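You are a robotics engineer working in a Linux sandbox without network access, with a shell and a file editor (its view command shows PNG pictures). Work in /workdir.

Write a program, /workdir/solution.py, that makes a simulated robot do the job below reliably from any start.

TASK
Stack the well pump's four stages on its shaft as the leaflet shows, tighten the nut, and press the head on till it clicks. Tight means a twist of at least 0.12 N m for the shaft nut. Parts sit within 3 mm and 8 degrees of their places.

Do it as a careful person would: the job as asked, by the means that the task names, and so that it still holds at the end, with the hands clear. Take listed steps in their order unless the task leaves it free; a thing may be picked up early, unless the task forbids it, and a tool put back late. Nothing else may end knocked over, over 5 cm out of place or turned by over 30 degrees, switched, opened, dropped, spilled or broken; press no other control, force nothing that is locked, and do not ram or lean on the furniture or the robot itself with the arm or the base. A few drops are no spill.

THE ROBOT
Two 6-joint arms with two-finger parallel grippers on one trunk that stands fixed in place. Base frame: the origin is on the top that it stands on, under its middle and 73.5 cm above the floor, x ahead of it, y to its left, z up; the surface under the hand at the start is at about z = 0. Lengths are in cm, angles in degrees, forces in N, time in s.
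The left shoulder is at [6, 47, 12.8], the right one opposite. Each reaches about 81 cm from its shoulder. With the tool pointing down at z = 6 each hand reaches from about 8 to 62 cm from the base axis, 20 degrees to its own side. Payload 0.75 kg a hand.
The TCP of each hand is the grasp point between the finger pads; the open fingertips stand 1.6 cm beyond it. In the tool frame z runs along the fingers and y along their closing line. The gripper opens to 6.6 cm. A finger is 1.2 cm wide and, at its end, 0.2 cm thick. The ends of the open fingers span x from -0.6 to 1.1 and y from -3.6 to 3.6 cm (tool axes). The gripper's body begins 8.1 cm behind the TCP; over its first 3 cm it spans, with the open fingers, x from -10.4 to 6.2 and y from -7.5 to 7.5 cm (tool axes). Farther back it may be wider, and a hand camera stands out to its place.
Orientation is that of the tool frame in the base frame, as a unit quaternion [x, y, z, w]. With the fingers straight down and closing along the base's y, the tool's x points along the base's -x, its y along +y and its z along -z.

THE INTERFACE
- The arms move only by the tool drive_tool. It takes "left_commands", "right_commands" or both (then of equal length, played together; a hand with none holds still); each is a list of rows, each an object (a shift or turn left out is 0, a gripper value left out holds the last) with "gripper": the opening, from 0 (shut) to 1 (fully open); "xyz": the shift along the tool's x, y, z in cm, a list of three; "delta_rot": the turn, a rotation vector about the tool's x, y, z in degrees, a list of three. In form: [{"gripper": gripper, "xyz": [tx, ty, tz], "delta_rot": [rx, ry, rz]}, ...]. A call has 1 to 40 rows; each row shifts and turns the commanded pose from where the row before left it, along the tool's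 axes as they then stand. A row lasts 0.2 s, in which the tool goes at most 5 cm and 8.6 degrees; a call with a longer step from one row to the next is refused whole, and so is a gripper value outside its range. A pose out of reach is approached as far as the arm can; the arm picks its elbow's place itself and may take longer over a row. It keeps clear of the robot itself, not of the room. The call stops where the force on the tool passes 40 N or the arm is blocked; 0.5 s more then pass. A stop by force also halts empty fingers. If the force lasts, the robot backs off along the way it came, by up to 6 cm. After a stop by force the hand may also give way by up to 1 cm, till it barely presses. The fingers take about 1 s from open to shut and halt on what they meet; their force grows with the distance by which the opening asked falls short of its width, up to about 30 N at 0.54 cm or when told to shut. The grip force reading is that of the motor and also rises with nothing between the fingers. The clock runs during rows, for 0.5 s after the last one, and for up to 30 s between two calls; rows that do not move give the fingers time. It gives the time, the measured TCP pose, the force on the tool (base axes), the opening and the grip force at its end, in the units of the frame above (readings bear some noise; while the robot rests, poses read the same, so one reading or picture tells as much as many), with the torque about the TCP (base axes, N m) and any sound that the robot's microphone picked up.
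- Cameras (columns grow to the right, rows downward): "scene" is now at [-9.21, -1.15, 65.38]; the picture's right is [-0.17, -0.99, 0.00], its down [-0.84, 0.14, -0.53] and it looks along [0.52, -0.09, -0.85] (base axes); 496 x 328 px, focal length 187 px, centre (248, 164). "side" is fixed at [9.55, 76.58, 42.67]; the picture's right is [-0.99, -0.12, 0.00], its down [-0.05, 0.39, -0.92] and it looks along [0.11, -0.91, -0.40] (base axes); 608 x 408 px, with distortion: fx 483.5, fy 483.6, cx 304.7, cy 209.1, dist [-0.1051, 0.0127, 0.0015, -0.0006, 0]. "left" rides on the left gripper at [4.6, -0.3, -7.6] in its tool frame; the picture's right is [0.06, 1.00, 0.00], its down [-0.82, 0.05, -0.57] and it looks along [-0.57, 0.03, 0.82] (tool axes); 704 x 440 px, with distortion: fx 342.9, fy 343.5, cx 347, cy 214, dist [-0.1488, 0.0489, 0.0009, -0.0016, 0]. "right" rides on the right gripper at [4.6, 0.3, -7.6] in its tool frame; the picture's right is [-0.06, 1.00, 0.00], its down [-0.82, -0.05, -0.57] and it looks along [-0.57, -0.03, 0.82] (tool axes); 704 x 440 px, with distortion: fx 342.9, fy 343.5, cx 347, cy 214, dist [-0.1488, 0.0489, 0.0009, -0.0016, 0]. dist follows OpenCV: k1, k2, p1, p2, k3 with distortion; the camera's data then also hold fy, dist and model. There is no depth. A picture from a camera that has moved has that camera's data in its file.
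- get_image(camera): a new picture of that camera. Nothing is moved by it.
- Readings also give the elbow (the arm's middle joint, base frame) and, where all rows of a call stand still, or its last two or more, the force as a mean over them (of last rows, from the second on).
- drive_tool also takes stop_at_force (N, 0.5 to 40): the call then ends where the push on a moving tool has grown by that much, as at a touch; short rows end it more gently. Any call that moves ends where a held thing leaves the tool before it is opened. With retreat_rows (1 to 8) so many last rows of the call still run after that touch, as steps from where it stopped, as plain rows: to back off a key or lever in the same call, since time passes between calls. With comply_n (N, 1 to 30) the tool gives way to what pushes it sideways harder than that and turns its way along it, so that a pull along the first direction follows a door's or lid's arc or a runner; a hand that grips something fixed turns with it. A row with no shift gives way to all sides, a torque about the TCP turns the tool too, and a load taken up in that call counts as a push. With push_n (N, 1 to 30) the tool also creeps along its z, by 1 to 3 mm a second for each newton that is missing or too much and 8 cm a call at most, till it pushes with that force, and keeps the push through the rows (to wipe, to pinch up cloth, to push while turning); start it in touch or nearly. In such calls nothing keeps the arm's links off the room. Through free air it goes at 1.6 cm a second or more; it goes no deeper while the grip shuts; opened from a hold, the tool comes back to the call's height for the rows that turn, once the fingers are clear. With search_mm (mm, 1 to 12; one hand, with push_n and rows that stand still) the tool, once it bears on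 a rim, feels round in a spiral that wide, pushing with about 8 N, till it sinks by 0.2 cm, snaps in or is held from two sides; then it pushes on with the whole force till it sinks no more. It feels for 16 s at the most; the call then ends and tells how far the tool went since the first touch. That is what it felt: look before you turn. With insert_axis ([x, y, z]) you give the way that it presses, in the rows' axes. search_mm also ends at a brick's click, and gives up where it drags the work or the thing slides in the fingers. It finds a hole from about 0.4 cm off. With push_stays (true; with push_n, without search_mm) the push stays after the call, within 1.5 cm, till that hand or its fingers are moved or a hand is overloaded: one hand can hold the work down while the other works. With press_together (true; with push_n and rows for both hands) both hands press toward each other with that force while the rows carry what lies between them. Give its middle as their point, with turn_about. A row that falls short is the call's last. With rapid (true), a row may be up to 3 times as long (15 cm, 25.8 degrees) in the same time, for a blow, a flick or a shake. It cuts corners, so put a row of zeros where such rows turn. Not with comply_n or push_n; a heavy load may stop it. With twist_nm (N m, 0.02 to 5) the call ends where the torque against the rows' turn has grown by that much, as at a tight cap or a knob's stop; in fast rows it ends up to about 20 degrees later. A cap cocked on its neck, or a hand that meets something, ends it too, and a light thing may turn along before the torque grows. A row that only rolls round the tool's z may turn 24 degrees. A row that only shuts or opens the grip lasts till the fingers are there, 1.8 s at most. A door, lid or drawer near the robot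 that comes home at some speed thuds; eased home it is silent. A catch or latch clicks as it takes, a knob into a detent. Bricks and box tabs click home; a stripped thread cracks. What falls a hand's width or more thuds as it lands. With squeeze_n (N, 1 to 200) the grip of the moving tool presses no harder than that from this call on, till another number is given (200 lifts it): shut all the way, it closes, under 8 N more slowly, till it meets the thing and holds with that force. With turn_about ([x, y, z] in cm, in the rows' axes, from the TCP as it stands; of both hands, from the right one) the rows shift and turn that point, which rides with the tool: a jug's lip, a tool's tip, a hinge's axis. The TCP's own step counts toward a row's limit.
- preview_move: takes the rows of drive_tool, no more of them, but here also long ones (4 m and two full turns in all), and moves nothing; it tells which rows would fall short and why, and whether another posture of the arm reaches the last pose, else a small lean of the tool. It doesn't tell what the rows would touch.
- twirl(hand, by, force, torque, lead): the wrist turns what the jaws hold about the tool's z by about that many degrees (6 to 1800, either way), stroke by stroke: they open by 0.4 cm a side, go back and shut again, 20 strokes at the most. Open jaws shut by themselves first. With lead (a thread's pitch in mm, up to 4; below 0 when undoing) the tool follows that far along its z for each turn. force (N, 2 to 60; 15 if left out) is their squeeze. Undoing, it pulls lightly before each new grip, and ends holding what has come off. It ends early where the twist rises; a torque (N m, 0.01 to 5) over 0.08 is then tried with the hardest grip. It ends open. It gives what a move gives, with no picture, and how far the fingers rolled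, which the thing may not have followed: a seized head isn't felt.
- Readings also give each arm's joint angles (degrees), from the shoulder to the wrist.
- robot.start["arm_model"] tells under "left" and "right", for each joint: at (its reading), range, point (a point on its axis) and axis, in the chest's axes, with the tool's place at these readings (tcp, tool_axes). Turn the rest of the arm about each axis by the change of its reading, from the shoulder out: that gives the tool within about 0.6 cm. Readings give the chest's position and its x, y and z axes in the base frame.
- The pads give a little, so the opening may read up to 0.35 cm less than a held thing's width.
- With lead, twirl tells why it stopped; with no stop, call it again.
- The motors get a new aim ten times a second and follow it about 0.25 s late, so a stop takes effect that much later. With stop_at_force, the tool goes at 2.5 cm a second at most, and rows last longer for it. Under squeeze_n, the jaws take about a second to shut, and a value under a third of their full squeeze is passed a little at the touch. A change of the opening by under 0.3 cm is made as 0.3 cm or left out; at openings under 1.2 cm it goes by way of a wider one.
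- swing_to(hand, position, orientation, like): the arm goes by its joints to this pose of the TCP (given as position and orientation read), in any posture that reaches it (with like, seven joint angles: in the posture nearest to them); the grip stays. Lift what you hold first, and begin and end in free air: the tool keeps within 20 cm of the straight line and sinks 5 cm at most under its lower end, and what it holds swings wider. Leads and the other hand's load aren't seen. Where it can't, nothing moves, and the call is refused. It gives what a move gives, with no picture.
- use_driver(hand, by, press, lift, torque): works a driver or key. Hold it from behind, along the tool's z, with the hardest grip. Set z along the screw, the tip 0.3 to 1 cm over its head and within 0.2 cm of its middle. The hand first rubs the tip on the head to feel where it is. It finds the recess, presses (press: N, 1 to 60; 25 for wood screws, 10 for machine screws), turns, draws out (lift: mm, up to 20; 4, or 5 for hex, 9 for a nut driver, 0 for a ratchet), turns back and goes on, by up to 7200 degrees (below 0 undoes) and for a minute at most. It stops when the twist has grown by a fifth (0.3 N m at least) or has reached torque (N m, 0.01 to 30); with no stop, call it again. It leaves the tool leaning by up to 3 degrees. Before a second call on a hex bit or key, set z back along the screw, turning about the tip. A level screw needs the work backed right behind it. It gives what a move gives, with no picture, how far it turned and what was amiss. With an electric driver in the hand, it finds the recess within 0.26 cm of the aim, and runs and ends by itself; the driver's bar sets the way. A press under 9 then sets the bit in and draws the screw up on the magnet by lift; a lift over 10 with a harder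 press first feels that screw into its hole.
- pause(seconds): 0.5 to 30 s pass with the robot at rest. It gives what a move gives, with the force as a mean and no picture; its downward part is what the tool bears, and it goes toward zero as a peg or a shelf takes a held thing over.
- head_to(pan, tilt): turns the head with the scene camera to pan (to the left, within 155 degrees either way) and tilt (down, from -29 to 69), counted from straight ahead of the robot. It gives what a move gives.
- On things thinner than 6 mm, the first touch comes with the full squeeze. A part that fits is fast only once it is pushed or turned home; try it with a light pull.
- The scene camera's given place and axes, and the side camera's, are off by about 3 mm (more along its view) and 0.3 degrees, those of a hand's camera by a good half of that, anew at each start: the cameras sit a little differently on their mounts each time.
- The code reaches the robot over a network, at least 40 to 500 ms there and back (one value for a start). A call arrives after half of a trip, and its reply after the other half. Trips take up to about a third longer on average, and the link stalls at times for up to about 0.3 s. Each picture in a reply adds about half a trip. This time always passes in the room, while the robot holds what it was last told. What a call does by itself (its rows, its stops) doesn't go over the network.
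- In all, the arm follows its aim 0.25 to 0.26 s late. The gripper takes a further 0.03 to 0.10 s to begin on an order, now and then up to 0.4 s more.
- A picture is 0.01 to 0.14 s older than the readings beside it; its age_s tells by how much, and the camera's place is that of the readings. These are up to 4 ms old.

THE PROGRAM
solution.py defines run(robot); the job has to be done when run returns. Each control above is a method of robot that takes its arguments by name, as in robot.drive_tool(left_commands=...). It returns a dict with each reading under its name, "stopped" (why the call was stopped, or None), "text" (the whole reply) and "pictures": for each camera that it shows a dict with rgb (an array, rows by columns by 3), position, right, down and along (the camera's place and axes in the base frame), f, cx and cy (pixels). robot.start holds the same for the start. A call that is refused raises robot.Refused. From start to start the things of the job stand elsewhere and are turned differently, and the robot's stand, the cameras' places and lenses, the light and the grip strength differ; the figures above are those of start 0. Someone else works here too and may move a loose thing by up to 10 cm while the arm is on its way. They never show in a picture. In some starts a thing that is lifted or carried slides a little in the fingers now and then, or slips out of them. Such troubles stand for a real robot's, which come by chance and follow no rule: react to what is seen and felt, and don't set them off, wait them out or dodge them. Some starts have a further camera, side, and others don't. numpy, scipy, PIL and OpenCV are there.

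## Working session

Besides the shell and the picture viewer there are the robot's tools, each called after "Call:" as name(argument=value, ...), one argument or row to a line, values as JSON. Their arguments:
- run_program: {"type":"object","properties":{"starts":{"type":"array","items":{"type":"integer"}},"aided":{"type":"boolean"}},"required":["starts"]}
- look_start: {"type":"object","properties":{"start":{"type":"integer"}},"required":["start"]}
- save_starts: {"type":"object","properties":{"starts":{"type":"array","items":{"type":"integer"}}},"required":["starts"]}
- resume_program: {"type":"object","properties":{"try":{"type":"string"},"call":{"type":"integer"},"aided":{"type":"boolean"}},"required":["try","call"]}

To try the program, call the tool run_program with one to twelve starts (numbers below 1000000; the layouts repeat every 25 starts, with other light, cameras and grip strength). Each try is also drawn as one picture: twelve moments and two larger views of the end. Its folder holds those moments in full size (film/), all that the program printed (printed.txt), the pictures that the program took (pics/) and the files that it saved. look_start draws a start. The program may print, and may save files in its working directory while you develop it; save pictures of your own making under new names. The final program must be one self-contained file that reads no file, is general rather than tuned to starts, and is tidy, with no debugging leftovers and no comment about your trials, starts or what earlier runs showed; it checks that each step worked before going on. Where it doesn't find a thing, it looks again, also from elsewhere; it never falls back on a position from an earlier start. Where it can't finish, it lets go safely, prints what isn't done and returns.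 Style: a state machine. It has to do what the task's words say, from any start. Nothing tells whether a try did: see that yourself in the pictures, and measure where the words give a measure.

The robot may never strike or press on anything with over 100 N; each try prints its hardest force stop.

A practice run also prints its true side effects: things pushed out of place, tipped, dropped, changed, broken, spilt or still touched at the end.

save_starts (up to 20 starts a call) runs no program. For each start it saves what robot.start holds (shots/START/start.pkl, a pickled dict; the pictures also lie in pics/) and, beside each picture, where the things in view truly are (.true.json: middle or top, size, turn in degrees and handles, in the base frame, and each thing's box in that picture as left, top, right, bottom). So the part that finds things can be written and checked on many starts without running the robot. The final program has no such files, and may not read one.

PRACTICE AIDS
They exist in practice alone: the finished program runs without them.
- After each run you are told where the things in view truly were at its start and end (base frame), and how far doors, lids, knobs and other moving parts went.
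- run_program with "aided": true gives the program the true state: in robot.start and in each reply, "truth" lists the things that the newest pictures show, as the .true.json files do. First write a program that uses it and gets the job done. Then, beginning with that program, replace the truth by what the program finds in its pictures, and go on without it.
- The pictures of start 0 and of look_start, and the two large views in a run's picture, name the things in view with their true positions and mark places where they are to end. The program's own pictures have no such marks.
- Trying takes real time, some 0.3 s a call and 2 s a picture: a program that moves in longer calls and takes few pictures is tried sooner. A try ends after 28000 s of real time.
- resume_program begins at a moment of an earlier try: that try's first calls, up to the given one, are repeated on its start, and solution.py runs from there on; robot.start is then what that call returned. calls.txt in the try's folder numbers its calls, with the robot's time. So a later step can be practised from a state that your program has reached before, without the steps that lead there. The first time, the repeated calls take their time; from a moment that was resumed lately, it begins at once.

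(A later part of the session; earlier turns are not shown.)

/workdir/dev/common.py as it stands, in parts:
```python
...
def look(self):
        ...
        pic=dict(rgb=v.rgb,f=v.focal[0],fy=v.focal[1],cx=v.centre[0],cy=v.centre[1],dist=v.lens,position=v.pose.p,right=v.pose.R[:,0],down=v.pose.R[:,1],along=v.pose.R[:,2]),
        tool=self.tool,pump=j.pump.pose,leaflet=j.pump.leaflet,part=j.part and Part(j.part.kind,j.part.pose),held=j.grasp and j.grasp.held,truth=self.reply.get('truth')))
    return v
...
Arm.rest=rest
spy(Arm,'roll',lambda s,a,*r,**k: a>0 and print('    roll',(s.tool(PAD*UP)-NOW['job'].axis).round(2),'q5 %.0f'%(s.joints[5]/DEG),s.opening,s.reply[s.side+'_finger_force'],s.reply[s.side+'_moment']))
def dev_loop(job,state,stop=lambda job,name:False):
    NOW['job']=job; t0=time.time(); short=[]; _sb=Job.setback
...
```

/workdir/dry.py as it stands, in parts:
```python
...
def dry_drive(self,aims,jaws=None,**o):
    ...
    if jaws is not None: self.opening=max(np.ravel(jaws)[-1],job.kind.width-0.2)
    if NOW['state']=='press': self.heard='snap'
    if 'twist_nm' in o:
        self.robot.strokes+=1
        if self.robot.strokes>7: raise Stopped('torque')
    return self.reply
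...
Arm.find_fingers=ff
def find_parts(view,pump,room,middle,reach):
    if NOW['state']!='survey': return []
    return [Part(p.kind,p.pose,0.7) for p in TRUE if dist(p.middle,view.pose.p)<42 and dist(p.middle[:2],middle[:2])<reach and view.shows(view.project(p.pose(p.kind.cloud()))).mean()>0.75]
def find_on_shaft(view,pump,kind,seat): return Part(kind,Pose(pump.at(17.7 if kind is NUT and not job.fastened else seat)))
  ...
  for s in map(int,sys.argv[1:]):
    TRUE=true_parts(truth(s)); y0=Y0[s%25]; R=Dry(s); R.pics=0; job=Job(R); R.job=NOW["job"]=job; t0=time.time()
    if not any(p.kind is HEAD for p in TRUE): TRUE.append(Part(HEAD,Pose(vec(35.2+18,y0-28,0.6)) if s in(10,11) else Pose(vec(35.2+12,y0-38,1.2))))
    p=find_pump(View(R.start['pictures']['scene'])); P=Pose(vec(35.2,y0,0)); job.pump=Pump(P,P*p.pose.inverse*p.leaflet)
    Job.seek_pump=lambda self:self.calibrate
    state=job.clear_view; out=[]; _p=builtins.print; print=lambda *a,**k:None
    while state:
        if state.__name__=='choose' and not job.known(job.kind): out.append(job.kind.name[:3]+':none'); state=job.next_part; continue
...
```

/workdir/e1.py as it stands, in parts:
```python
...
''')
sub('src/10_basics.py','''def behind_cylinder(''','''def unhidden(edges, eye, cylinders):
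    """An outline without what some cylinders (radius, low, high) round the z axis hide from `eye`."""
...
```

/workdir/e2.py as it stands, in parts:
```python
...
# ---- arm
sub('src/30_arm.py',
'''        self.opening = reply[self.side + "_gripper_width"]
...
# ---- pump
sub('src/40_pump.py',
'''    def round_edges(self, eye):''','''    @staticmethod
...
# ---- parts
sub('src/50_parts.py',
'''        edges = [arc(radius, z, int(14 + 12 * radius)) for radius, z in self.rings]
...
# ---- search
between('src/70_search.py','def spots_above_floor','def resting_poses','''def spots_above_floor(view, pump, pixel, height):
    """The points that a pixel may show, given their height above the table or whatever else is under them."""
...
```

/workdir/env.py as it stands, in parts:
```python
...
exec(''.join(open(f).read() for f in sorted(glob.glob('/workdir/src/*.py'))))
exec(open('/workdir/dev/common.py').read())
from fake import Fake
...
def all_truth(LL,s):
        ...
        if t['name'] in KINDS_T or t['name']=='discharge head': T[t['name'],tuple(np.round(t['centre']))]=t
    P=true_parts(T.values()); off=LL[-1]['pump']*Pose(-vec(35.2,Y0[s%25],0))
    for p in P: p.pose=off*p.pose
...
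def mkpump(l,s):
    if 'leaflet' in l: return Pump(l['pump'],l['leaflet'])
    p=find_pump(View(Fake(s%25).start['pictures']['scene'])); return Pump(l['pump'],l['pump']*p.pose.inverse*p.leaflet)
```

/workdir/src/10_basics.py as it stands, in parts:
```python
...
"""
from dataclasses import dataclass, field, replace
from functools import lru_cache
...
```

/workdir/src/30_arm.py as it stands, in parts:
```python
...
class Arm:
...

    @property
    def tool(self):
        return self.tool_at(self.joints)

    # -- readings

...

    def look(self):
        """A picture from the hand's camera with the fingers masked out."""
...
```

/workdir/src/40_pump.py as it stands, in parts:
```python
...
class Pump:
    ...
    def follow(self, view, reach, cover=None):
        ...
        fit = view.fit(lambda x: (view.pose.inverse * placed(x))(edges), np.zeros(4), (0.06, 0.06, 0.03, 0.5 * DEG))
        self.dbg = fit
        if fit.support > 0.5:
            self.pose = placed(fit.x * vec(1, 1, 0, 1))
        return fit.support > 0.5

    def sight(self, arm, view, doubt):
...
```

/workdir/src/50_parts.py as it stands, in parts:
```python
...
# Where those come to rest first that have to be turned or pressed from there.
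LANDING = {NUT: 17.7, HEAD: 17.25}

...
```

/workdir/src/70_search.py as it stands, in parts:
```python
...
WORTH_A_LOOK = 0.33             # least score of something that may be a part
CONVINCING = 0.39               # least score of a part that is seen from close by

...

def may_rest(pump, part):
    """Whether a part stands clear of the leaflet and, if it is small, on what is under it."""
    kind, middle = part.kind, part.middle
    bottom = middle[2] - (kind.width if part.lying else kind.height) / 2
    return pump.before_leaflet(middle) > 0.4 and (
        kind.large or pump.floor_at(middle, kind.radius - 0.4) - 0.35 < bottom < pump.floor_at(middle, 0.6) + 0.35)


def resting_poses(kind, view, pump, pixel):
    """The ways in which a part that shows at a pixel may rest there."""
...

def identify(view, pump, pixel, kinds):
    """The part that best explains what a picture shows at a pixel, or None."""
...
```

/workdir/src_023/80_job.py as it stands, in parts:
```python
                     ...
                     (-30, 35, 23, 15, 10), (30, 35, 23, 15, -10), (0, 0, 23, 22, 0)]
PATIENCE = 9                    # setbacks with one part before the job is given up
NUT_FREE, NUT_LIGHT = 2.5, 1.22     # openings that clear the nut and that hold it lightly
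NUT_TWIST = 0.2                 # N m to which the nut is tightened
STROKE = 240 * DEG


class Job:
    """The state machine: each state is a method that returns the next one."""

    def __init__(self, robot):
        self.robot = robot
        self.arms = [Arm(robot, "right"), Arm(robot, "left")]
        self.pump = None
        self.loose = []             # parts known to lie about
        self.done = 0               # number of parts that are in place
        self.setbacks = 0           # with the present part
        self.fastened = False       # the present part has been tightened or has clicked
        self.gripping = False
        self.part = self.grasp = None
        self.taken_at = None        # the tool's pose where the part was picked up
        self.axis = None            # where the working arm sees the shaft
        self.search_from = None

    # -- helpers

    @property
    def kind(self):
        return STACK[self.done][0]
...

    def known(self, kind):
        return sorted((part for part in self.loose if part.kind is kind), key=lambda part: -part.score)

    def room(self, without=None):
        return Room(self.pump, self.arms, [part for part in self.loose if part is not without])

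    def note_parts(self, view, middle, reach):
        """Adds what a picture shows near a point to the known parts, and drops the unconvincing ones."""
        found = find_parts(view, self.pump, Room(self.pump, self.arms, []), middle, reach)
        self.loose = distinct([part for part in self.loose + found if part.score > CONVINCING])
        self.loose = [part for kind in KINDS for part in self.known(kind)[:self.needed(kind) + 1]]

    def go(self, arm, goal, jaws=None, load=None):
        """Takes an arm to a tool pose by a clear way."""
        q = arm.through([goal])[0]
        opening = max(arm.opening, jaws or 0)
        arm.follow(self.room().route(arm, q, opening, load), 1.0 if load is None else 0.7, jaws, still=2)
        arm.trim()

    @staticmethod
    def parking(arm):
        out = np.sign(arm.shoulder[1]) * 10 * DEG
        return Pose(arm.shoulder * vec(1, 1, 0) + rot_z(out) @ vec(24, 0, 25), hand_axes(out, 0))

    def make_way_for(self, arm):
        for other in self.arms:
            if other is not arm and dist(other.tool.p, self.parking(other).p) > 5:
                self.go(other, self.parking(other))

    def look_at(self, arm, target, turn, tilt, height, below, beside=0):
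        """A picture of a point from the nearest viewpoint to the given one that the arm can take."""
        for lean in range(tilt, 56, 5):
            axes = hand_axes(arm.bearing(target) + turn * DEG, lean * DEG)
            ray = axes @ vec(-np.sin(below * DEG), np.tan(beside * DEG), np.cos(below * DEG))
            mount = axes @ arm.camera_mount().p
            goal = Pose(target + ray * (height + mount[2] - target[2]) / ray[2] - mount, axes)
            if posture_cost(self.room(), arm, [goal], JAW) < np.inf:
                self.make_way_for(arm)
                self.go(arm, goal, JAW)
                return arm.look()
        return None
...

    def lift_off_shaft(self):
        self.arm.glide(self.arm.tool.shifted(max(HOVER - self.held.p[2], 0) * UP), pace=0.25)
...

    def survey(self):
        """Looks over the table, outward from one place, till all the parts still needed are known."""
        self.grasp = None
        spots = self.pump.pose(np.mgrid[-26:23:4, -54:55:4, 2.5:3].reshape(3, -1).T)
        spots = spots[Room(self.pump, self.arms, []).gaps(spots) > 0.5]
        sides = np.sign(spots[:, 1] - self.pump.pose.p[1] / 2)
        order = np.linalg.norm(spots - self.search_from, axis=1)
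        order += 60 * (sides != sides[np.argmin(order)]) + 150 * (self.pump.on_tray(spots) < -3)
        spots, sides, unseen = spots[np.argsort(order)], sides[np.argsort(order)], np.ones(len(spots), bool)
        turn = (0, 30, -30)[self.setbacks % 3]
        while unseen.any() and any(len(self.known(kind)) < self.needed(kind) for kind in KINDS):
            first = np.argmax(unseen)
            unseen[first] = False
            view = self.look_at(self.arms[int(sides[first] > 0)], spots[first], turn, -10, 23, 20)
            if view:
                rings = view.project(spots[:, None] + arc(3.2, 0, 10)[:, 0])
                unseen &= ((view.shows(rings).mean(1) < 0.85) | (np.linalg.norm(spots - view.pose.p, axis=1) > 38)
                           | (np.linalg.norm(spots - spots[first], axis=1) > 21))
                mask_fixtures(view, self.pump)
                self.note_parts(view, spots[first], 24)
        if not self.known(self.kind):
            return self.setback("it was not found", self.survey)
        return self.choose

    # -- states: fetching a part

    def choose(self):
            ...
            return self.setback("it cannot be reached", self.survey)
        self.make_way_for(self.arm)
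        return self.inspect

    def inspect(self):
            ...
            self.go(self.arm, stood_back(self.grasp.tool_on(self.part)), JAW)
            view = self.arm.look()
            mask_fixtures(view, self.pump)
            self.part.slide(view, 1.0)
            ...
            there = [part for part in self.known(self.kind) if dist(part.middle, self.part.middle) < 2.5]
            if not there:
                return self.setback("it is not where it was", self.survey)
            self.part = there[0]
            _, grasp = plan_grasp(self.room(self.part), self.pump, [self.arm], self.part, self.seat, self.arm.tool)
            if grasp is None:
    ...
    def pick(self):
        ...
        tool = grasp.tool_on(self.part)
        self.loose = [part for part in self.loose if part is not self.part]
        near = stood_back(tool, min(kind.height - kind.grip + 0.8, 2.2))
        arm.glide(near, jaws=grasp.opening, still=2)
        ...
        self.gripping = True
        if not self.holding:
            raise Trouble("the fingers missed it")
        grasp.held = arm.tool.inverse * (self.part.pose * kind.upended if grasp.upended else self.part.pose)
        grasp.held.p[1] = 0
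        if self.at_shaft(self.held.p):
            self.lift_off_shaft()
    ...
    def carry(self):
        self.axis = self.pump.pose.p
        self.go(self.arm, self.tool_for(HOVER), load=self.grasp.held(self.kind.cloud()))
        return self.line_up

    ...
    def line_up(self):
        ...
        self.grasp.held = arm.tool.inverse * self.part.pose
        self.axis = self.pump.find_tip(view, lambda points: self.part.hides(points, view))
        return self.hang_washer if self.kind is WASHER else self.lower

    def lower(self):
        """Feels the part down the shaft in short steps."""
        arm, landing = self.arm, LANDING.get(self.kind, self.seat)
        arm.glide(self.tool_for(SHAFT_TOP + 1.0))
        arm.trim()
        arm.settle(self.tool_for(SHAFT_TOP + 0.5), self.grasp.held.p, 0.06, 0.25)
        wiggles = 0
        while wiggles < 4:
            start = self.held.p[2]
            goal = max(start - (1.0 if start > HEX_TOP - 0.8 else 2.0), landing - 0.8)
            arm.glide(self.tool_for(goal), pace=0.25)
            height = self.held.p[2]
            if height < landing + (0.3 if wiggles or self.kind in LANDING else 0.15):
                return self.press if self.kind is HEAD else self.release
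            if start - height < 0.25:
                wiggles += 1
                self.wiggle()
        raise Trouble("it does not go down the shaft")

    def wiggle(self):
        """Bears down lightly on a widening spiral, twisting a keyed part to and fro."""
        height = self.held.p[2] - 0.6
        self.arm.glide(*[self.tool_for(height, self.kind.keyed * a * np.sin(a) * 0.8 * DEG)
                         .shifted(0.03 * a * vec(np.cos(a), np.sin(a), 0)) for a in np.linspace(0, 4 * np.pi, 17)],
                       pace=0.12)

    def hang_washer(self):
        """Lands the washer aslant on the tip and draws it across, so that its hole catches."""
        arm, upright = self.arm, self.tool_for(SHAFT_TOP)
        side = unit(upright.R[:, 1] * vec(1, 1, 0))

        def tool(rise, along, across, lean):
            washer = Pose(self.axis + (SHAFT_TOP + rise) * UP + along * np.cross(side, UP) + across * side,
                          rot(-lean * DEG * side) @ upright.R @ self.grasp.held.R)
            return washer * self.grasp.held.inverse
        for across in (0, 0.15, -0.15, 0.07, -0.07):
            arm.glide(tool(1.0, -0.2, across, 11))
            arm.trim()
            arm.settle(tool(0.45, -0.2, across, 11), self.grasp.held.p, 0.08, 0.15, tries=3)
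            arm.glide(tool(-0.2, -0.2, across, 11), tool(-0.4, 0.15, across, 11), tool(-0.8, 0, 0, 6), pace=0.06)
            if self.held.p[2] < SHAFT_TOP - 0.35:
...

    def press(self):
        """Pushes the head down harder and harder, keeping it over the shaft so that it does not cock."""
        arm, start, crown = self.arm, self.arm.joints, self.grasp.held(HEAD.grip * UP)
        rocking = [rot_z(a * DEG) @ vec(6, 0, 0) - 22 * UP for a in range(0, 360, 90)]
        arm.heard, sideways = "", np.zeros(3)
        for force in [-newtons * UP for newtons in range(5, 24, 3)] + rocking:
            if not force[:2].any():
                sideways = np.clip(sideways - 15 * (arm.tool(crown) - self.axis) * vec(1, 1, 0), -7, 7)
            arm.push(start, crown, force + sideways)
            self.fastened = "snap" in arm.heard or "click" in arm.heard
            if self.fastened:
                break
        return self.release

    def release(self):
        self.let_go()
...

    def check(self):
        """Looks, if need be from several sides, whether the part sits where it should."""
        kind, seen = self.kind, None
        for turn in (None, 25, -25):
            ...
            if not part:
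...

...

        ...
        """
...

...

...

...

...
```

```bash
cd /workdir && cat > e3.py <<'E'
from ed import *
sub('src/50_parts.py','''    @property
    def sure(self):
        return self.examined or (not self.lying and self.score > (0.55 if self.kind.large else 0.6))

''','')
between('src/70_search.py','def may_rest','def resting_poses','''def may_rest(pump, part):
    """Whether a part stands clear of the leaflet, and leans or else rests on what is under it."""
    kind, middle = part.kind, part.middle
    bottom = middle[2] - (kind.width if part.lying else kind.height) / 2
    level = pump.floor_at(middle, 0.4) - 0.35 < bottom < pump.floor_at(middle, 0.6) + 0.35
    return pump.before_leaflet(middle) > 0.4 and (level or (kind.large and part.lean > 5 * DEG))


''')
sub('src/70_search.py','''def identify(view''','''def doubtful(pump, part):
    """Whether a part needs a closer look.  By the tray's edge a small one may stand on either level."""
    by_edge = not part.kind.large and abs(pump.on_tray(part.middle)) < 2.5
    return not part.examined and (part.lying or by_edge or plausibility(part) < 0.52)


def identify(view''','CONVINCING = 0.39','CONVINCING = 0.36')
between('src/80_job.py','PATIENCE = 9','class Job','''PATIENCE = 9                        # setbacks with one part before the job is given up
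NUT_FREE, NUT_LIGHT = 2.5, 1.22     # openings that clear the nut and that hold it lightly
NUT_TWIST = 0.25                    # N m to which the nut is tightened
STROKE = 240 * DEG
# Where a part is tried on the shaft, in turn: shift from the axis and, for a keyed part, twist.
TRIALS = [(np.zeros(3), 0.0)] + [(rot_z(k * 144 * DEG) @ vec(0.14, 0, 0), twist * DEG)
                                 for k, twist in enumerate((4, -4, 8, -8, 0))]
# Pushes on the head, in N: away from the arm's shoulder, across and down.
PUSHES = [(1, 0, 8), (2, 0, 14), (3, 0, 19), (3.5, 0, 23), (0, 0, 26), (7, 0, 26), (4, 0, 29), (4, 3, 26), (4, -3, 26)]


''')
between('src/80_job.py','        self.loose = []','    # -- helpers','''        self.loose = []             # parts known to lie about
        self.dismissed = []         # places where something passed for a part
        self.sought = KINDS         # what a survey has to find
        self.search_from = None
        self.done = 0               # number of parts that are in place
        self.setbacks = 0           # with the present part
        self.part = self.grasp = None
        self.gripping = False
        self.taken_at = None        # the tool's pose where the part was picked up
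        self.axis = None            # where the working arm sees the shaft
        self.snug = False           # the nut has run down to its seat
        self.fastened = False       # the present part has been tightened or has clicked

''')
between('src/80_job.py','    def known(self','    @staticmethod\n    def parking','''    def known(self, kind):
        return [part for part in self.loose if part.kind is kind and not doubtful(self.pump, part)]

    def forget(self, part):
        self.loose = [other for other in self.loose if other is not part]

    def room(self, without=None):
        return Room(self.pump, self.arms, [part for part in self.loose if part is not without])

    def note_parts(self, view, middle, reach):
        """Adds what a picture shows near a point to the known parts."""
        found = find_parts(view, self.pump, Room(self.pump, self.arms, []), middle, reach)
        self.loose = distinct(self.loose + [part for part in found if not self.is_dismissed(part)])

    def is_dismissed(self, part):
        return plausibility(part) < 0.6 and any(dist(part.middle, spot) < 2 for spot in self.dismissed)

    def examine(self, view, part):
        """Replaces a part by what a close picture shows at its place, and returns that."""
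        middle = part.middle
        self.forget(part)
        found = find_parts(view, self.pump, Room(self.pump, self.arms, []), middle, 8, part) if view else []
        for other in found:
            other.examined = dist(other.middle, middle) < 1.5 + other.kind.radius and other.score > CONVINCING
        self.loose = distinct(self.loose + [other for other in found if other.examined or not self.is_dismissed(other)])
        there = [other for other in self.loose if not doubtful(self.pump, other) and dist(other.middle, middle) < 2.5]
        if not there:
            self.dismissed.append(middle)
            self.loose = [other for other in self.loose if other.examined or not self.is_dismissed(other)]
        return there

    def go(self, arm, goal, jaws=None):
        """Takes an arm to a tool pose by a clear way."""
        load = self.grasp.held(self.kind.cloud()) if self.gripping and arm is self.arm else None
        path = self.room().route(arm, arm.through([goal])[0], max(arm.opening, jaws or 0), load)
        arm.follow(path, 1.0 if load is None else 0.7, jaws, still=2)
        arm.trim()

    def arm_for(self, point):
        return self.arms[int(point[1] > self.pump.tray.p[1] / 2)]

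''')
sub('src/80_job.py','''    def lift_off_shaft(self):''','''    def force_on_shaft(self, outward, across, down):
        return rot_z(self.arm.bearing(self.axis)) @ vec(outward, across, -down)

    def find_pump_again(self):
        """Takes a good look at the pump, which may have been shifted or turned."""
        arm = next(arm for arm in self.arms if (arm is self.arm) != self.gripping)
        for look in CALIBRATION_LOOKS:
            view = self.look_at(arm, self.pump.at(4), *look)
            if view and self.pump.follow(view, 11):
                return
        raise Trouble("the pump was not found again")

    def lift_off_shaft(self):''')
between('src/80_job.py','    def survey(self)','    # -- states: fetching','''    def survey(self):
        """Looks over the table, outward from one place, till enough of the parts sought are known."""
        self.grasp, pump = None, self.pump
        spots = pump.tray(np.mgrid[-26:23:4, -54:55:4, 2.5:3].reshape(3, -1).T)
        spots = spots[Room(pump, self.arms, []).gaps(spots) > 0.5]
        far_side = [self.arm_for(spot) is not self.arm_for(self.search_from) for spot in spots]
        order = np.linalg.norm(spots - self.search_from, axis=1) + 60 * np.array(far_side) + 150 * (pump.on_tray(spots) < -3)
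        spots, turn = spots[np.argsort(order)], (0, 30, -30)[self.setbacks % 3]
        while len(spots) and any(len(self.known(kind)) < self.needed(kind) for kind in self.sought):
            first, spots = spots[0], spots[1:]
            view = self.look_at(self.arm_for(first), first, turn, -10, 23, 20)
            if view:
                rings = view.project(spots[:, None] + arc(3.2, 0, 10)[:, 0])
                spots = spots[(view.shows(rings).mean(1) < 0.85) | (np.linalg.norm(spots - view.pose.p, axis=1) > 38)
                              | (np.linalg.norm(spots - first, axis=1) > 21)] if len(spots) else spots
                self.note_parts(view, first, 24)
            for part in [part for part in self.loose if doubtful(pump, part) and part.kind in self.sought]:
                if part in self.loose:
                    self.examine(self.look_at(self.arm_for(part.middle), part.middle, turn, 0, 12, 15), part)
        self.sought = [self.kind]
        if not self.known(self.kind):
            self.dismissed = []
            return self.setback("it was not found", self.survey)
        return self.choose

''')
sub('src/80_job.py','''        if not self.known(self.kind):
            return self.survey
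        plans = []''','''        self.sought = [self.kind]
        if not self.known(self.kind):
            return self.survey
        plans = []''','''        self.sought = [self.kind]
        if not self.known(self.kind):
            self.dismissed''','''        if not self.known(self.kind):
            self.dismissed''')
between('src/80_job.py','''            view = self.arm.look()
            mask_fixtures''','''            if not there:
                return self.setback("it is not where''','''            there = [part for part in self.examine(self.arm.look(), self.part) if part.kind is self.kind]
''')
sub('src/80_job.py','''        self.loose = [part for part in self.loose if part is not self.part]
        near =''','''        self.forget(self.part)
        near =''',
'''        if not self.holding:
            raise Trouble("the fingers missed it")
''','''        if not self.holding:
            if self.part.score < 0.45:
                self.dismissed.append(self.part.middle)
            raise Trouble("the fingers missed it")
''',
'''        self.go(self.arm, self.tool_for(HOVER), load=self.grasp.held(self.kind.cloud()))
''','''        self.make_way_for(self.arm)
        self.go(self.arm, self.tool_for(HOVER))
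''',
'self.pump.find_tip(view, lambda points: self.part.hides(points, view))','self.pump.find_tip(view, self.part)',
'''        self.go(self.arm, self.taken_at.shifted(3 * UP), load=self.grasp.held(self.kind.cloud()))
''','''        self.make_way_for(self.arm)
        self.go(self.arm, self.taken_at.shifted(3 * UP))
''',
'''        self.loose = [part for part in self.loose if part is not self.part]
        self.let_go()''','''        self.forget(self.part)
        self.let_go()''',
'''            if at_shaft:
                self.lift_off_shaft()
            return self.carry if''','''            if at_shaft:
                self.lift_off_shaft()
                self.find_pump_again()
            return self.carry if''')
between('src/80_job.py','    def lower(self)','    def hang_washer','''    def lower(self):
        """Sets the part on the shaft; where it stalls, lifts it a little and tries again close by."""
        arm, centre, height = self.arm, self.axis, SHAFT_TOP + 0.5
        for shift, twist in TRIALS:
            self.axis, twist = centre + shift, twist * self.kind.keyed
            arm.glide(self.tool_for(height + 0.5, twist))
            arm.trim()
            arm.settle(self.tool_for(height, twist), self.grasp.held.p, 0.06, 0.25, 8 if height > SHAFT_TOP else 2)
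            if self.descend(twist):
                return self.press if self.kind is HEAD else self.release
            height = self.held.p[2] + 0.35
        raise Trouble("it does not go down the shaft")

    def descend(self, twist):
        """Feels the part down the shaft in short steps; False if it stalls on the way."""
        kind, wiggled_at = self.kind, np.inf
        landing = LANDING.get(kind, self.seat)
        while True:
            start = self.held.p[2]
            goal = max(start - (1.0 if start > HEX_TOP - 0.8 else 2.0), landing - 1.0)
            self.arm.glide(self.tool_for(goal, twist), pace=0.25)
            height = self.held.p[2]
            if height < landing - 0.65:
                raise Trouble("nothing is there to bear it")
            if goal + 0.35 < height < landing + (0.35 if kind is HEAD else 0.25):
                return True
            if start - height < 0.25:
                if kind in (SPACER, BUSH) and height < HEX_TOP - 0.3:
                    return True             # only the fingers cock it; let go, it slides home
                if height > wiggled_at - 0.3:
                    return False
                wiggled_at = height
                self.wiggle(twist)

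    def wiggle(self, twist):
        """Bears down lightly on a widening spiral, twisting a keyed part to and fro."""
        height = self.held.p[2] - 0.6
        self.arm.glide(*[self.tool_for(height, twist + self.kind.keyed * a * np.sin(a) * 0.8 * DEG)
                         .shifted(0.03 * a * vec(np.cos(a), np.sin(a), 0)) for a in np.linspace(0, 4 * np.pi, 17)],
                       pace=0.12)

''')
between('src/80_job.py','    def press(self)','    def release','''    def press(self):
        """Pushes the head down harder and harder till it clicks."""
        arm, start = self.arm, self.arm.joints
        arm.heard = ""
        with suppress(Stopped):
            for push in PUSHES:
                if not arm.clicked:
                    arm.push(start, self.grasp.held(HEAD.grip * UP), self.force_on_shaft(*push))
        self.fastened = arm.clicked
        return self.release

''')
between('src/80_job.py','    def check(self)','    def spanner','''    def check(self):
        """Looks, if need be from several sides, whether the part sits where it should."""
        kind, seat, seen = self.kind, self.seat, None
        for turn in (None, 25, -25):
            view = self.arm.look() if turn is None else self.look_at(self.arm, self.pump.at(seat / 2), turn, 15, 26, 15)
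            if view is None:
                continue
            self.pump.follow(view, 1.5 if turn is None else 11, (kind.radius + 0.15, seat, seat + kind.height + 0.9))
            part = find_on_shaft(view, self.pump, kind, seat)
            if part is None:
                continue
            self.part = seen = part
            if kind is NUT and not self.fastened and part.pose.p[2] < LANDING[NUT] + 0.25:
                return self.torque_up if self.snug else self.tighten
            if part.pose.p[2] < seat + 0.25 and part.lean < (4 if kind.large else 8) * DEG:
                if self.fastened or kind not in LANDING:
                    return self.next_part
        if self.fastened:
            return self.next_part
        if seen is None:
            self.search_from = self.pump.pose.p
            return self.setback("it is not on the shaft", self.survey)
        return self.setback("it is not home", self.retake)

''')
sub('src/80_job.py','def spanner(self, spin, point, height):','def spanner(self, point, height):',
'for heading in spin + DEG * np.arange(0, 360, 60):','for heading in heading_of(self.part.pose.R[:, 0]) + DEG * np.arange(0, 360, 60):')
between('src/80_job.py','    def straddle_nut','    def finish','''    def straddle_nut(self, point, height):
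        """Sets the open fingers on both sides of the nut; returns the tool's pose there."""
        self.axis = self.pump.pose.p
        arm, above, tool = self.spanner(point, height)
        self.grasp = replace(self.grasp, arm=arm)
        self.make_way_for(arm)
        self.go(arm, above, NUT_FREE + 1)
        arm.glide(tool, pace=0.2, jaws=NUT_FREE + 0.5)
        arm.trim()
        arm.settle(tool, point, 0.08, 0.15, tries=4)
        return tool

    def tighten(self):
        """Runs the nut down in light strokes till it seats."""
        point = PAD * UP
        tool = self.straddle_nut(point, self.part.pose.p[2] + 0.5)
        for _ in range(13):
            self.snug = not self.arm.roll(STROKE, 1.0, NUT_LIGHT, twist=0.1)
            if self.snug:
                return self.release
            self.arm.roll(-STROKE, 1.0, NUT_FREE)
            tool = tool.shifted(-min(0.08, tool(point)[2] - self.seat - 0.4) * UP)
            self.arm.settle(tool, point, 0.15, 0.25, tries=2)
        raise Trouble("it does not seat")

    def torque_up(self):
        """Takes the nut with the full grip, holds the pump down by it and turns it in small steps till it is tight."""
        self.straddle_nut(PAD, self.seat + 0.45)
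        arm, twists = self.arm, [0.0, 0.0]
        arm.set_jaws(0, still=1)
        arm.push(arm.joints, PAD, self.force_on_shaft(1.5, 0, 10))
        closed = arm.opening
        while len(twists) < 24 and not self.fastened:
            arm.roll(4 * DEG, 0.2, 0)
            twists.append(arm.twist)
            closed = min(closed, arm.opening)
            at_grip_limit = arm.opening > closed + 0.06
            self.fastened = np.mean(twists[-3:]) > NUT_TWIST * (0.75 if at_grip_limit else 1)
        self.let_go()
        self.snug = max(twists) > NUT_TWIST / 2
        return self.check if self.fastened else self.setback("it is not tight yet", self.check)

    def next_part(self):
        if self.kind is HEAD:
            return self.finish
        if self.kind is NUT:
            self.find_pump_again()
        self.pump.built = self.done = self.done + 1
        self.setbacks, self.fastened, self.grasp = 0, False, None
        return self.choose

''')
sub('src/80_job.py','''        self.fastened = False
        if self.kind is NUT and self.part.pose.p[2] < LANDING[NUT] + 0.25:
            return self.tighten
        _, grasp''','''        _, grasp''')
sub('src/10_basics.py','from dataclasses','from contextlib import suppress\nfrom dataclasses')
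sub('src/30_arm.py','''    def look(self):''','''    @property
    def clicked(self):
        return "snap" in self.heard or "click" in self.heard

    def look(self):''')
E
python3 e3.py && grep -n "def look" -A12 src/30_arm.py | head -20
```

```text
116:    def look(self):
117-        """A picture from the hand's camera with the fingers masked out."""
118-        reply = self.robot.get_image(camera=self.side)
119-        if self.side + "_position" in reply:
120-            self.read(reply)
121-        view = View(reply["pictures"][self.side], self.camera_at(self.joints))
122-        view.joints, view.opening = self.joints.copy(), self.opening
123-        if self.finger_fit:
124-            self.mask_fingers(view)
125-        return view
126-
127-    def mask_fingers(self, view):
128-        height, width = view.open.shape
```

```bash
cd /workdir && cat > e4.py <<'E'
from ed import *
J='src/80_job.py'
sub(J,'''        if self.fastened:
            return self.next_part
        if seen is None:''','''        if self.fastened and (kind is HEAD or seen is None or seen.pose.p[2] < seat + 0.5):
            return self.next_part
        if seen is None:''',
'''        _, grasp = plan_grasp(self.room(), self.pump, self.arms''','''        self.fastened = self.snug = False
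        if self.kind is NUT and self.part.pose.p[2] < LANDING[NUT] + 0.25:
            return self.tighten
        _, grasp = plan_grasp(self.room(), self.pump, self.arms''',
'''        if self.kind is NUT:
            self.find_pump_again()
        self.pump.built = self.done = self.done + 1
        self.setbacks, self.fastened, self.grasp = 0, False, None
''','''        self.pump.built = self.done = self.done + 1
        self.setbacks, self.fastened, self.grasp = 0, False, None
        if self.kind is HEAD:
            self.find_pump_again()          # tightening the nut may have turned it
''',
'''        arm = next(arm for arm in self.arms if (arm is self.arm) != self.gripping)
''','''        free = [arm for arm in self.arms if not (self.gripping and arm is self.arm)]
        arm = min(free, key=lambda arm: dist(arm.tool.p, self.pump.pose.p))
''',
'''        return self.check if at_shaft else self.survey''','''        return self.check if at_shaft or self.at_shaft(self.part.pose.p) else self.survey''',
'''            first, spots = spots[0], spots[1:]
''','''            first, unseen = spots[0], np.arange(len(spots)) > 0
''',
'''                spots = spots[(view.shows(rings).mean(1) < 0.85) | (np.linalg.norm(spots - view.pose.p, axis=1) > 38)
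                              | (np.linalg.norm(spots - first, axis=1) > 21)] if len(spots) else spots
                self.note_parts(view, first, 24)
''','''                unseen &= ((view.shows(rings).mean(1) < 0.85) | (np.linalg.norm(spots - view.pose.p, axis=1) > 38)
                           | (np.linalg.norm(spots - first, axis=1) > 21))
                self.note_parts(view, first, 24)
            spots = spots[unseen]
''',
'''            if goal + 0.35 < height < landing + (0.35 if kind is HEAD else 0.25):
''','''            if goal + 0.35 < height < landing + (0.3 if kind in LANDING or wiggled_at < landing + 1 else 0.15):
''')
sub('src/50_parts.py','HEAD: 17.25}','HEAD: 17.35}')
E
python3 e4.py; cat > q5.py <<'E'
# follow: support when the pump is where expected / displaced beyond reach / displaced within a large reach
from env import *
import multiprocessing as mp
def work(d):
    s=int(d.split('start')[1]); L=undump(d+'/log.pkl'); p=mkpump(L[-1],s); P0=L[0]['pump']; R=[]; rng=np.random.default_rng(s); n=collections.Counter()
    for l in L:
        if l['state'] not in('check','calibrate'): continue
        n[l['done'],l['state']]+=1
        if n[l['done'],l['state']]>3: continue
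        v=mkview(l); p.built=l['done']; k,seat=STACK[l['done']]
        cover=(k.radius+0.15,seat,seat+k.height+0.9) if l['state']=='check' else None
        if l['state']=='calibrate' and n[0,'calibrate']<3: continue
        row=[s,l['done'],l['state']]
        for off,reach in ((0,1.5),(1.0,1.5),(3,1.5),(6,1.5),(7,11)):
            p.pose=P0.shifted(rot_z(rng.uniform(0,7))@vec(off,0,0)); p.dbg=None; p.follow(v,reach,cover)
            row.append((p.dbg.support,p.dbg.seen,dist(p.pose.p,P0.p)) if p.dbg else (0,0,9))
        R.append(row)
    return R
with mp.Pool(2) as P: R=sum(P.map(work,sys.argv[1:],1),[])
pickle.dump(R,open('q5.pkl','wb'))
for j,name in enumerate(('same','1cm','3cm','6cm','7cm reach 11')):
    a=np.array([r[3+j] for r in R]); print(name,'n',len(a),'tried',(a[:,1]>0).sum(),'support',np.percentile(a[a[:,1]>0,0],[0,5,25,50,75,95,100]).round(2))
    if j in(0,1,4): print('    weak or wrong',[(r[0],r[1],round(r[3+j][0],2),r[3+j][1],round(r[3+j][2],2)) for r in R if (r[3+j][0]<0.55 or r[3+j][2]>0.2) and r[3+j][1]][:30])
    else: print('    strong',[(r[0],r[1],round(r[3+j][0],2),r[3+j][1]) for r in R if r[3+j][0]>0.35][:30])
E
time OMP_NUM_THREADS=1 python3 q5.py runs/023_start{0,4,6,7,10,14} | sed 's/np.float64//g'
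```

```text
same n 115 tried 108 support [0.38 0.49 0.65 0.71 0.78 0.89 0.98]
    weak or wrong [(0, 0, (0.41), 204, 0.0), (0, 14, (0.52), 143, 0.09), (4, 0, (0.42), 205, 0.0), (4, 15, (0.82), 184, 0.31), (4, 15, (0.7), 124, 0.34), (6, 0, (0.51), 216, 0.32), (7, 0, (0.65), 212, 0.37), (7, 12, (0.45), 82, 0.0), (7, 14, (0.54), 143, 0.14), (7, 15, (0.54), 125, 0.25), (10, 0, (0.38), 199, 0.0), (10, 15, (0.74), 150, 1.19), (14, 3, (0.52), 154, 0.1), (14, 11, (0.69), 68, 0.24), (14, 12, (0.48), 79, 0.0), (14, 13, (0.96), 52, 0.28), (14, 14, (0.49), 146, 0.0), (14, 14, (0.54), 161, 0.2)]
1cm n 115 tried 108 support [0.31 0.46 0.64 0.71 0.78 0.93 0.98]
    weak or wrong [(0, 0, (0.37), 201, 1.0), (0, 3, (0.48), 145, 1.0), (4, 0, (0.42), 205, 1.0), (4, 15, (0.83), 184, 0.31), (4, 15, (0.7), 123, 0.34), (6, 0, (0.49), 215, 1.0), (7, 0, (0.65), 212, 0.37), (7, 12, (0.45), 82, 1.0), (7, 14, (0.55), 143, 0.12), (7, 15, (0.54), 125, 0.28), (10, 0, (0.39), 199, 1.0), (10, 15, (0.31), 163, 1.0), (14, 3, (0.54), 154, 0.09), (14, 11, (0.69), 68, 0.24), (14, 12, (0.39), 79, 1.0), (14, 13, (0.94), 53, 0.28), (14, 14, (0.49), 146, 1.0), (14, 14, (0.55), 161, 0.2)]
3cm n 115 tried 109 support [0.05 0.11 0.15 0.2  0.24 0.34 0.42]
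    strong [(6, 2, (0.39), 83), (6, 6, (0.36), 84), (6, 13, (0.41), 27), (7, 11, (0.42), 48), (14, 12, (0.36), 81)]
6cm n 115 tried 109 support [0.04 0.06 0.13 0.18 0.25 0.36 0.45]
    strong [(0, 0, (0.35), 31), (0, 5, (0.36), 53), (0, 7, (0.36), 44), (0, 16, (0.39), 46), (6, 11, (0.45), 44), (10, 8, (0.4), 42), (10, 11, (0.38), 47)]
7cm reach 11 n 115 tried 106 support [0.05 0.22 0.54 0.67 0.77 0.86 0.97]
    weak or wrong [(0, 0, (0.4), 204, 7.0), (0, 2, (0.13), 30, 7.0), (0, 14, (0.52), 143, 0.09), (4, 0, (0.41), 205, 7.0), (4, 2, (0.57), 125, 0.22), (4, 3, (0.25), 77, 7.0), (4, 6, (0.17), 75, 7.0), (4, 8, (0.39), 49, 7.0), (4, 15, (0.83), 184, 0.31), (6, 0, (0.53), 215, 0.33), (6, 2, (0.39), 23, 7.0), (6, 5, (0.05), 61, 7.0), (6, 8, (0.33), 46, 7.0), (6, 11, (0.39), 44, 7.0), (6, 15, (0.15), 65, 7.0), (6, 16, (0.16), 58, 7.0), (7, 0, (0.65), 212, 0.37), (7, 1, (0.29), 38, 7.0), (7, 11, (0.33), 49, 7.0), (7, 12, (0.46), 82, 7.0), (7, 14, (0.54), 143, 0.12), (7, 15, (0.55), 125, 0.28), (7, 16, (0.5), 24, 7.0), (10, 0, (0.35), 199, 7.0), (10, 11, (0.32), 63, 7.0), (10, 15, (0.72), 148, 1.19), (10, 16, (0.52), 23, 6.37), (10, 16, (0.5), 30, 7.0), (10, 16, (0.22), 119, 7.0), (14, 3, (0.22), 81, 7.0)]
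real	0m23.041s
user	0m42.467s
sys	0m1.915s
```

```bash
cd /workdir && cat > e5.py <<'E'
from ed import *
sub('src/40_pump.py','''        self.dbg = fit
        if fit.support > 0.5:
            self.pose = placed(fit.x * vec(1, 1, 0, 1))
        return fit.support > 0.5
''','''        if fit.support < 0.35 + 10 / max(fit.seen, 1):
            return False
        self.pose = placed(fit.x * vec(1, 1, 0, 1))
        return True
''')
sub('dev/common.py',"pump=j.pump.pose,leaflet","pump=j.pump.pose,tray=j.pump.tray,leaflet",
"spy(Arm,'roll',lambda s,a,*r,**k: a>0 and print(","spy(Arm,'roll',lambda s,a,*r,**k: print('    tw %.2f %.2f q5 %.0f'%(s.twist,s.opening,s.joints[5]/DEG),(s.tool(PAD)-NOW['job'].axis).round(2)) if 0<a<0.2 else a>0 and print(",
"def dev_loop","""_follow=Pump.follow
def follow(s,view,reach,cover=None):
    ok=_follow(s,view,reach,cover); o=s.pose.offset_from(s.tray); print('    follow',reach,ok,o[:2].round(2),'yaw %.1f'%(o[5]/DEG)); return ok
Pump.follow=follow
_examine=Job.examine
def short_name(p): return '%s%s(%.1f,%.1f,%.1f)%.2f'%(p.kind.name[:3],'L'*int(p.lying),*p.middle,p.score)
def examine(s,view,part):
    a=short_name(part); r=_examine(s,view,part); print('    examine',a,'->',*map(short_name,r),'' if view else 'NO VIEW'); return r
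Job.examine=examine
def dev_loop""")
sub('env.py',"if 'leaflet' in l: return Pump(l['pump'],l['leaflet'])","if 'leaflet' in l: p=Pump(l.get('tray',l['pump']),l['leaflet']); p.pose=l['pump']; p.built=l['done']; return p",
"off=LL[-1]['pump']*Pose","off=LL[-1].get('tray',LL[-1]['pump'])*Pose")
sub('dry.py','''def find_parts(view,pump,room,middle,reach):
    if NOW['state']!='survey': return []
''','''Pump.follow=lambda *a,**k:True
def find_parts(view,pump,room,middle,reach,suspect=None):
    if suspect: return [suspect]
''',
"    if NOW['state']=='press': self.heard='snap'\n","""    if NOW['state']=='press': self.heard='snap'
    self.twist=0.3
    if NOW['state']=='lower' and job.held.p[2]<LANDING.get(job.kind,job.seat): self.joints=self.solve(job.tool_for(LANDING.get(job.kind,job.seat)),-1)
""",
"    TRUE=true_parts(truth(s));","""    TRUE=true_parts(truth(s))
    if s==2:
        for p in TRUE:
            if p.lying: m=p.middle; R=rot_y(np.pi/2)@rot_z(np.pi/2); p.pose=Pose(m-0.6*R[:,2],R); print(m)
    if 1:pass
    pass;""")
E
python3 e5.py; python3 - <<'E'
from tr import truth
for s in (2,3,9,14,23,7):
    print(s,[(t['name'],t['centre'],t['yaw'],t['tilt'],t.get('size')) for t in truth(s) if 60<t['tilt']<120])
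E
(OMP_NUM_THREADS=1 python3 dry.py 0 2 4 7 10 14 > d1.txt 2>&1 & OMP_NUM_THREADS=1 python3 dry.py 1 3 6 9 22 23 > d2.txt 2>&1; wait); cat d1.txt d2.txt | cut -c1-400
```

```text
2 [('steel spacer', [53.5, -3.3, 0.8], -93.0, 90, [1.6, 1.6, 1.2])]
3 [('steel spacer', [53.7, 13.5, 0.8], -93.0, 90, [1.6, 1.6, 1.2])]
9 [('steel spacer', [53.6, -5.6, 0.8], -93.0, 90, [1.6, 1.6, 1.2])]
14 [('bronze bush', [16.5, 13.6, 0.9], -81.0, 90, [1.8, 1.8, 1.6]), ('steel spacer', [53.4, 2.9, 0.8], 90.0, 90, [1.6, 1.6, 1.2])]
23 [('shaft nut', [16.1, -33.9, 0.8], -68.0, 90, [1.5, 1.7, 1.6]), ('steel spacer', [53.5, -15.3, 0.8], 90.0, 90, [1.6, 1.6, 1.2])]
7 [('shaft nut', [17.1, -26.7, 0.8], 73.0, 90, [1.5, 1.7, 1.6])]
0 -10 survey26(17/17)[] ir36 sr32 dl36 ir32 sr10 dr16 ir16 sl36 dr10 ir32 sl36 dr-0 br36 sr16 wl32 nr16 Tr0 hr16 sim 747 calls 373 pics 92 cpu 18
[53.5 -3.3  0.8]
2 -10 survey26(17/17)[] ir36 sr32 dl40 ir32 sr10 dr22 ir16 sl36 dr16 ir32 sr65 dr10 bl36 sr16 wl32 nr16 Tr0 hr16 sim 762 calls 375 pics 92 cpu 17
<string>:68: RuntimeWarning: invalid value encountered in arccos
4 0 survey26(17/17)[] ir36 sl36 dr36 il22 sl22 dr28 il22 sl22 dr22 il22 sl22 dr22 bl22 sr22 wl16 nr22 Tr5 hr28 sim 776 calls 377 pics 92 cpu 16
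7 -10 survey25(17/17)[] ir36 sr32 dl40 ir32 sr32 dr22 ir16 sr32 dr16 ir32 sl36 dr16 bl36 sr16 wl32 nr55 Tr0 hr16 sim 752 calls 372 pics 91 cpu 16
10 0 survey21(17/17)[] ir36 sl32 dl36 il22 sl22 dl28 il22 sl22 dr22 il22 sl28 dr22 bl22 sr22 wl16 nr22 Tr5 hr28 sim 736 calls 368 pics 87 cpu 17
14 -15 survey28(17/17)[] ir36 sr32 dr36 ir32 sr16 dr22 ir16 sr48 dr16 ir16 sl-55 dr32 bl55 sr16 wr36 nr16 Tr0 hr16 sim 736 calls 371 pics 94 cpu 18
1 -10 survey25(17/17)[] ir36 sr32 dl36 ir32 sl36 dr28 ir16 sl36 dr16 ir32 sr32 dr16 bl36 sr16 wl32 nr16 Tr0 hr16 sim 757 calls 374 pics 91 cpu 20
3 -10 survey25(17/17)[] ir36 sr32 dr32 ir32 sr16 dr28 ir16 sl36 dr16 ir32 sl-65 dr16 bl36 sr16 wl32 nr16 Tr0 hr16 sim 738 calls 372 pics 91 cpu 16
6 5 survey39(16/17)[('bush', array([19.5, 43.7,  2. ]))] ir36 sl32 dl36 il22 sl16 dl28 il16 sl16 dr28 il16 sl28 dr28 bus:none sr32 wl10 nl16 Tl0 hr32 sim 769 calls 373 pics 102 cpu 16
9 -10 survey25(17/17)[] ir36 sr32 dl40 ir32 sr28 dr28 ir16 sl36 dr16 ir32 sr-65 dr10 bl36 sr16 wl32 nr16 Tr0 hr16 sim 756 calls 374 pics 91 cpu 16
22 -15 survey29(17/17)[] ir36 sr32 dr36 ir32 sr16 dr22 ir16 sr22 dr16 ir16 sr44 dr40 br32 sr16 wr36 nr10 Tr0 hr16 sim 715 calls 370 pics 95 cpu 19
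23 -10 survey27(17/17)[] ir36 sr32 dr36 ir32 sr16 dr22 ir16 sl36 dr16 ir32 sr-65 dr16 bl36 sr16 wl32 nr55 Tr0 hr16 sim 742 calls 372 pics 93 cpu 16
```

```bash
cd /workdir && cat > e6.py <<'E'
from ed import *
J='src/80_job.py'
sub(J,"for lean in range(tilt, 56, 5):","for lean in [*range(tilt, 56, 5), *range(tilt - 5, -36, -5)]:",
'''                if part in self.loose:
                    self.examine(self.look_at(self.arm_for(part.middle), part.middle, turn, 0, 12, 15), part)
''','''                view = part in self.loose and self.look_at(self.arm_for(part.middle), part.middle, turn, 0, 12, 15)
                if view:
                    self.examine(view, part)
''',
"middle, 8, part) if view else []","middle, 8, part)")
sub('dev/f.py',"def run(robot):\n","""def run(robot):
    global print
    import builtins
    f=open('log.txt','w')
    def print(*a,**k):
        builtins.print(*a,file=f,flush=True)
        if a and a[0]=='END done': builtins.print(*[str(x)[:300] for x in a])
""")
E
python3 e6.py; cat dev/f.py; (OMP_NUM_THREADS=1 python3 dry.py 5 6 8 11 12 13 15 > d1.txt 2>&1 & OMP_NUM_THREADS=1 python3 dry.py 16 17 18 19 20 21 24 > d2.txt 2>&1; wait); cat d1.txt d2.txt | cut -c1-300; cat q3.py
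```

```text
def run(robot):
    global print
    import builtins
    f=open('log.txt','w')
    def print(*a,**k):
        builtins.print(*a,file=f,flush=True)
        if a and a[0]=='END done': builtins.print(*[str(x)[:300] for x in a])
    job=Job(Proxy(robot)); dev_loop(job,job.clear_view)
5 -10 survey28(17/17)[] ir36 sr32 dr36 ir32 sr16 dr22 ir16 sr32 dr10 ir32 sl36 dr0 br40 sr16 wl32 nr16 Tr0 hr16 sim 724 calls 371 pics 94 cpu 17
6 5 survey26(17/17)[] ir36 sl32 dl36 il22 sl16 dl28 il16 sl16 dr28 il16 sl28 dr28 bl36 sr32 wl10 nl16 Tl0 hr32 sim 760 calls 375 pics 92 cpu 16
<string>:68: RuntimeWarning: invalid value encountered in arccos
8 0 survey24(17/17)[] ir36 sl32 dr36 il22 sr22 dr28 il22 sl22 dr22 il22 sl28 dr22 bl22 sr22 wl16 nr22 Tr5 hr28 sim 766 calls 375 pics 90 cpu 16
11 0 survey25(17/17)[] ir36 sl32 dl36 il22 sl22 dr28 il22 sl22 dr22 il22 sl22 dr22 bl16 sr22 wl16 nr22 Tr5 hr28 sim 761 calls 374 pics 91 cpu 16
12 0 survey39(16/16)[] ir36 sl32 dl36 il22 sl22 dr28 il22 sl22 dr22 il22 sl22 dr22 bl22 sr22 was:none nr22 Tr5 hr22 sim 768 calls 376 pics 102 cpu 16
13 0 survey26(17/17)[] ir36 sl36 dl36 il22 sl22 dl28 il22 sl22 dr22 il22 sl22 dr22 bl22 sr22 wl16 nr22 Tr5 hr28 sim 749 calls 373 pics 92 cpu 17
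15 0 survey27(17/17)[] ir36 sr32 dr36 il22 sl22 dl28 il22 sl22 dr22 il22 sl22 dr22 bl22 sr28 wl16 nr22 Tr5 hr28 sim 771 calls 376 pics 93 cpu 17
16 -5 survey25(17/17)[] ir36 sl36 dl36 ir32 sr16 dr22 il28 sl28 dr16 il28 sr28 dr16 bl28 sr16 wl22 nr16 Tr0 hr22 sim 756 calls 374 pics 91 cpu 17
17 -10 survey24(17/17)[] ir36 sr32 dl40 ir32 sr32 dr22 ir16 sr36 dr16 ir32 sl36 dr16 bl36 sr16 wl32 nr16 Tr0 hr16 sim 731 calls 371 pics 90 cpu 18
<string>:68: RuntimeWarning: invalid value encountered in arccos
18 0 survey25(17/17)[] ir36 sr36 dl36 il22 sr22 dr28 il22 sl22 dr22 il22 sl22 dr22 bl22 sr22 wl16 nr22 Tr5 hr28 sim 758 calls 374 pics 91 cpu 16
19 5 survey23(17/17)[] ir36 sl36 dl36 il22 sl16 dl16 il16 sl16 dl16 il16 sl22 dr28 bl10 sr28 wl10 nl16 Tl0 hr32 sim 726 calls 368 pics 89 cpu 17
20 -10 survey24(17/17)[] ir36 sr32 dl36 ir32 sr28 dr22 ir16 sr32 dr16 ir32 sl36 dr10 bl36 sr16 wl32 nr16 Tr0 hr16 sim 735 calls 371 pics 90 cpu 17
21 -10 survey39(16/17)[('head', array([ 47.2, -48. ,   3.2]))] ir36 sr32 dl36 ir32 sr16 dr22 ir16 sr22 dr16 ir32 sr36 dr10 br36 sr16 wl32 nr22 Tr0 hea:none sim 746 calls 369 pics 102 cpu 18
24 -10 survey27(17/17)[] ir36 sr32 dr32 ir32 sr22 dr22 ir16 sr22 dr16 ir32 sl36 dr16 bl36 sr16 wl32 nr16 Tr0 hr16 sim 733 calls 372 pics 93 cpu 16
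import re,sys,glob
for d in sorted(glob.glob('runs/%s_start*'%sys.argv[1])):
    t=open(d+'/printed.txt').read()
    for m in re.finditer(r'line_up (\d+)\n\s+(\w+) (\w+) mid.*lean (\S+) sc (\S+) tooltilt (\S+) axis (\[.*?\]) pad (\[.*?\])\n.*(?:lower|hang_washer) \d+\n((?:    .*\n)*)',t):
        rows=re.findall(r'(\w+) \[ *(\S+) +(\S+) +(\S+?) *\]',m[9])
        if any(r[0]!='g' for r in rows) or (m[2]=='washer' and len(rows)>2):
            print(d.split('start')[1],m[1],m[2][:3],m[3][0],'tilt',m[6],'ax',re.sub(' +',' ',m[7]),' '.join(('W' if r[0]!='g' else '')+'%.1f'%float(r[3]) for r in rows))
```

```bash
cd /workdir && sed -i "s#/printed.txt#/log.txt#" q3.py && cp -r src src_024 && ./build.sh dev/common.py dev/f.py
```

```text
1973 solution.py
```

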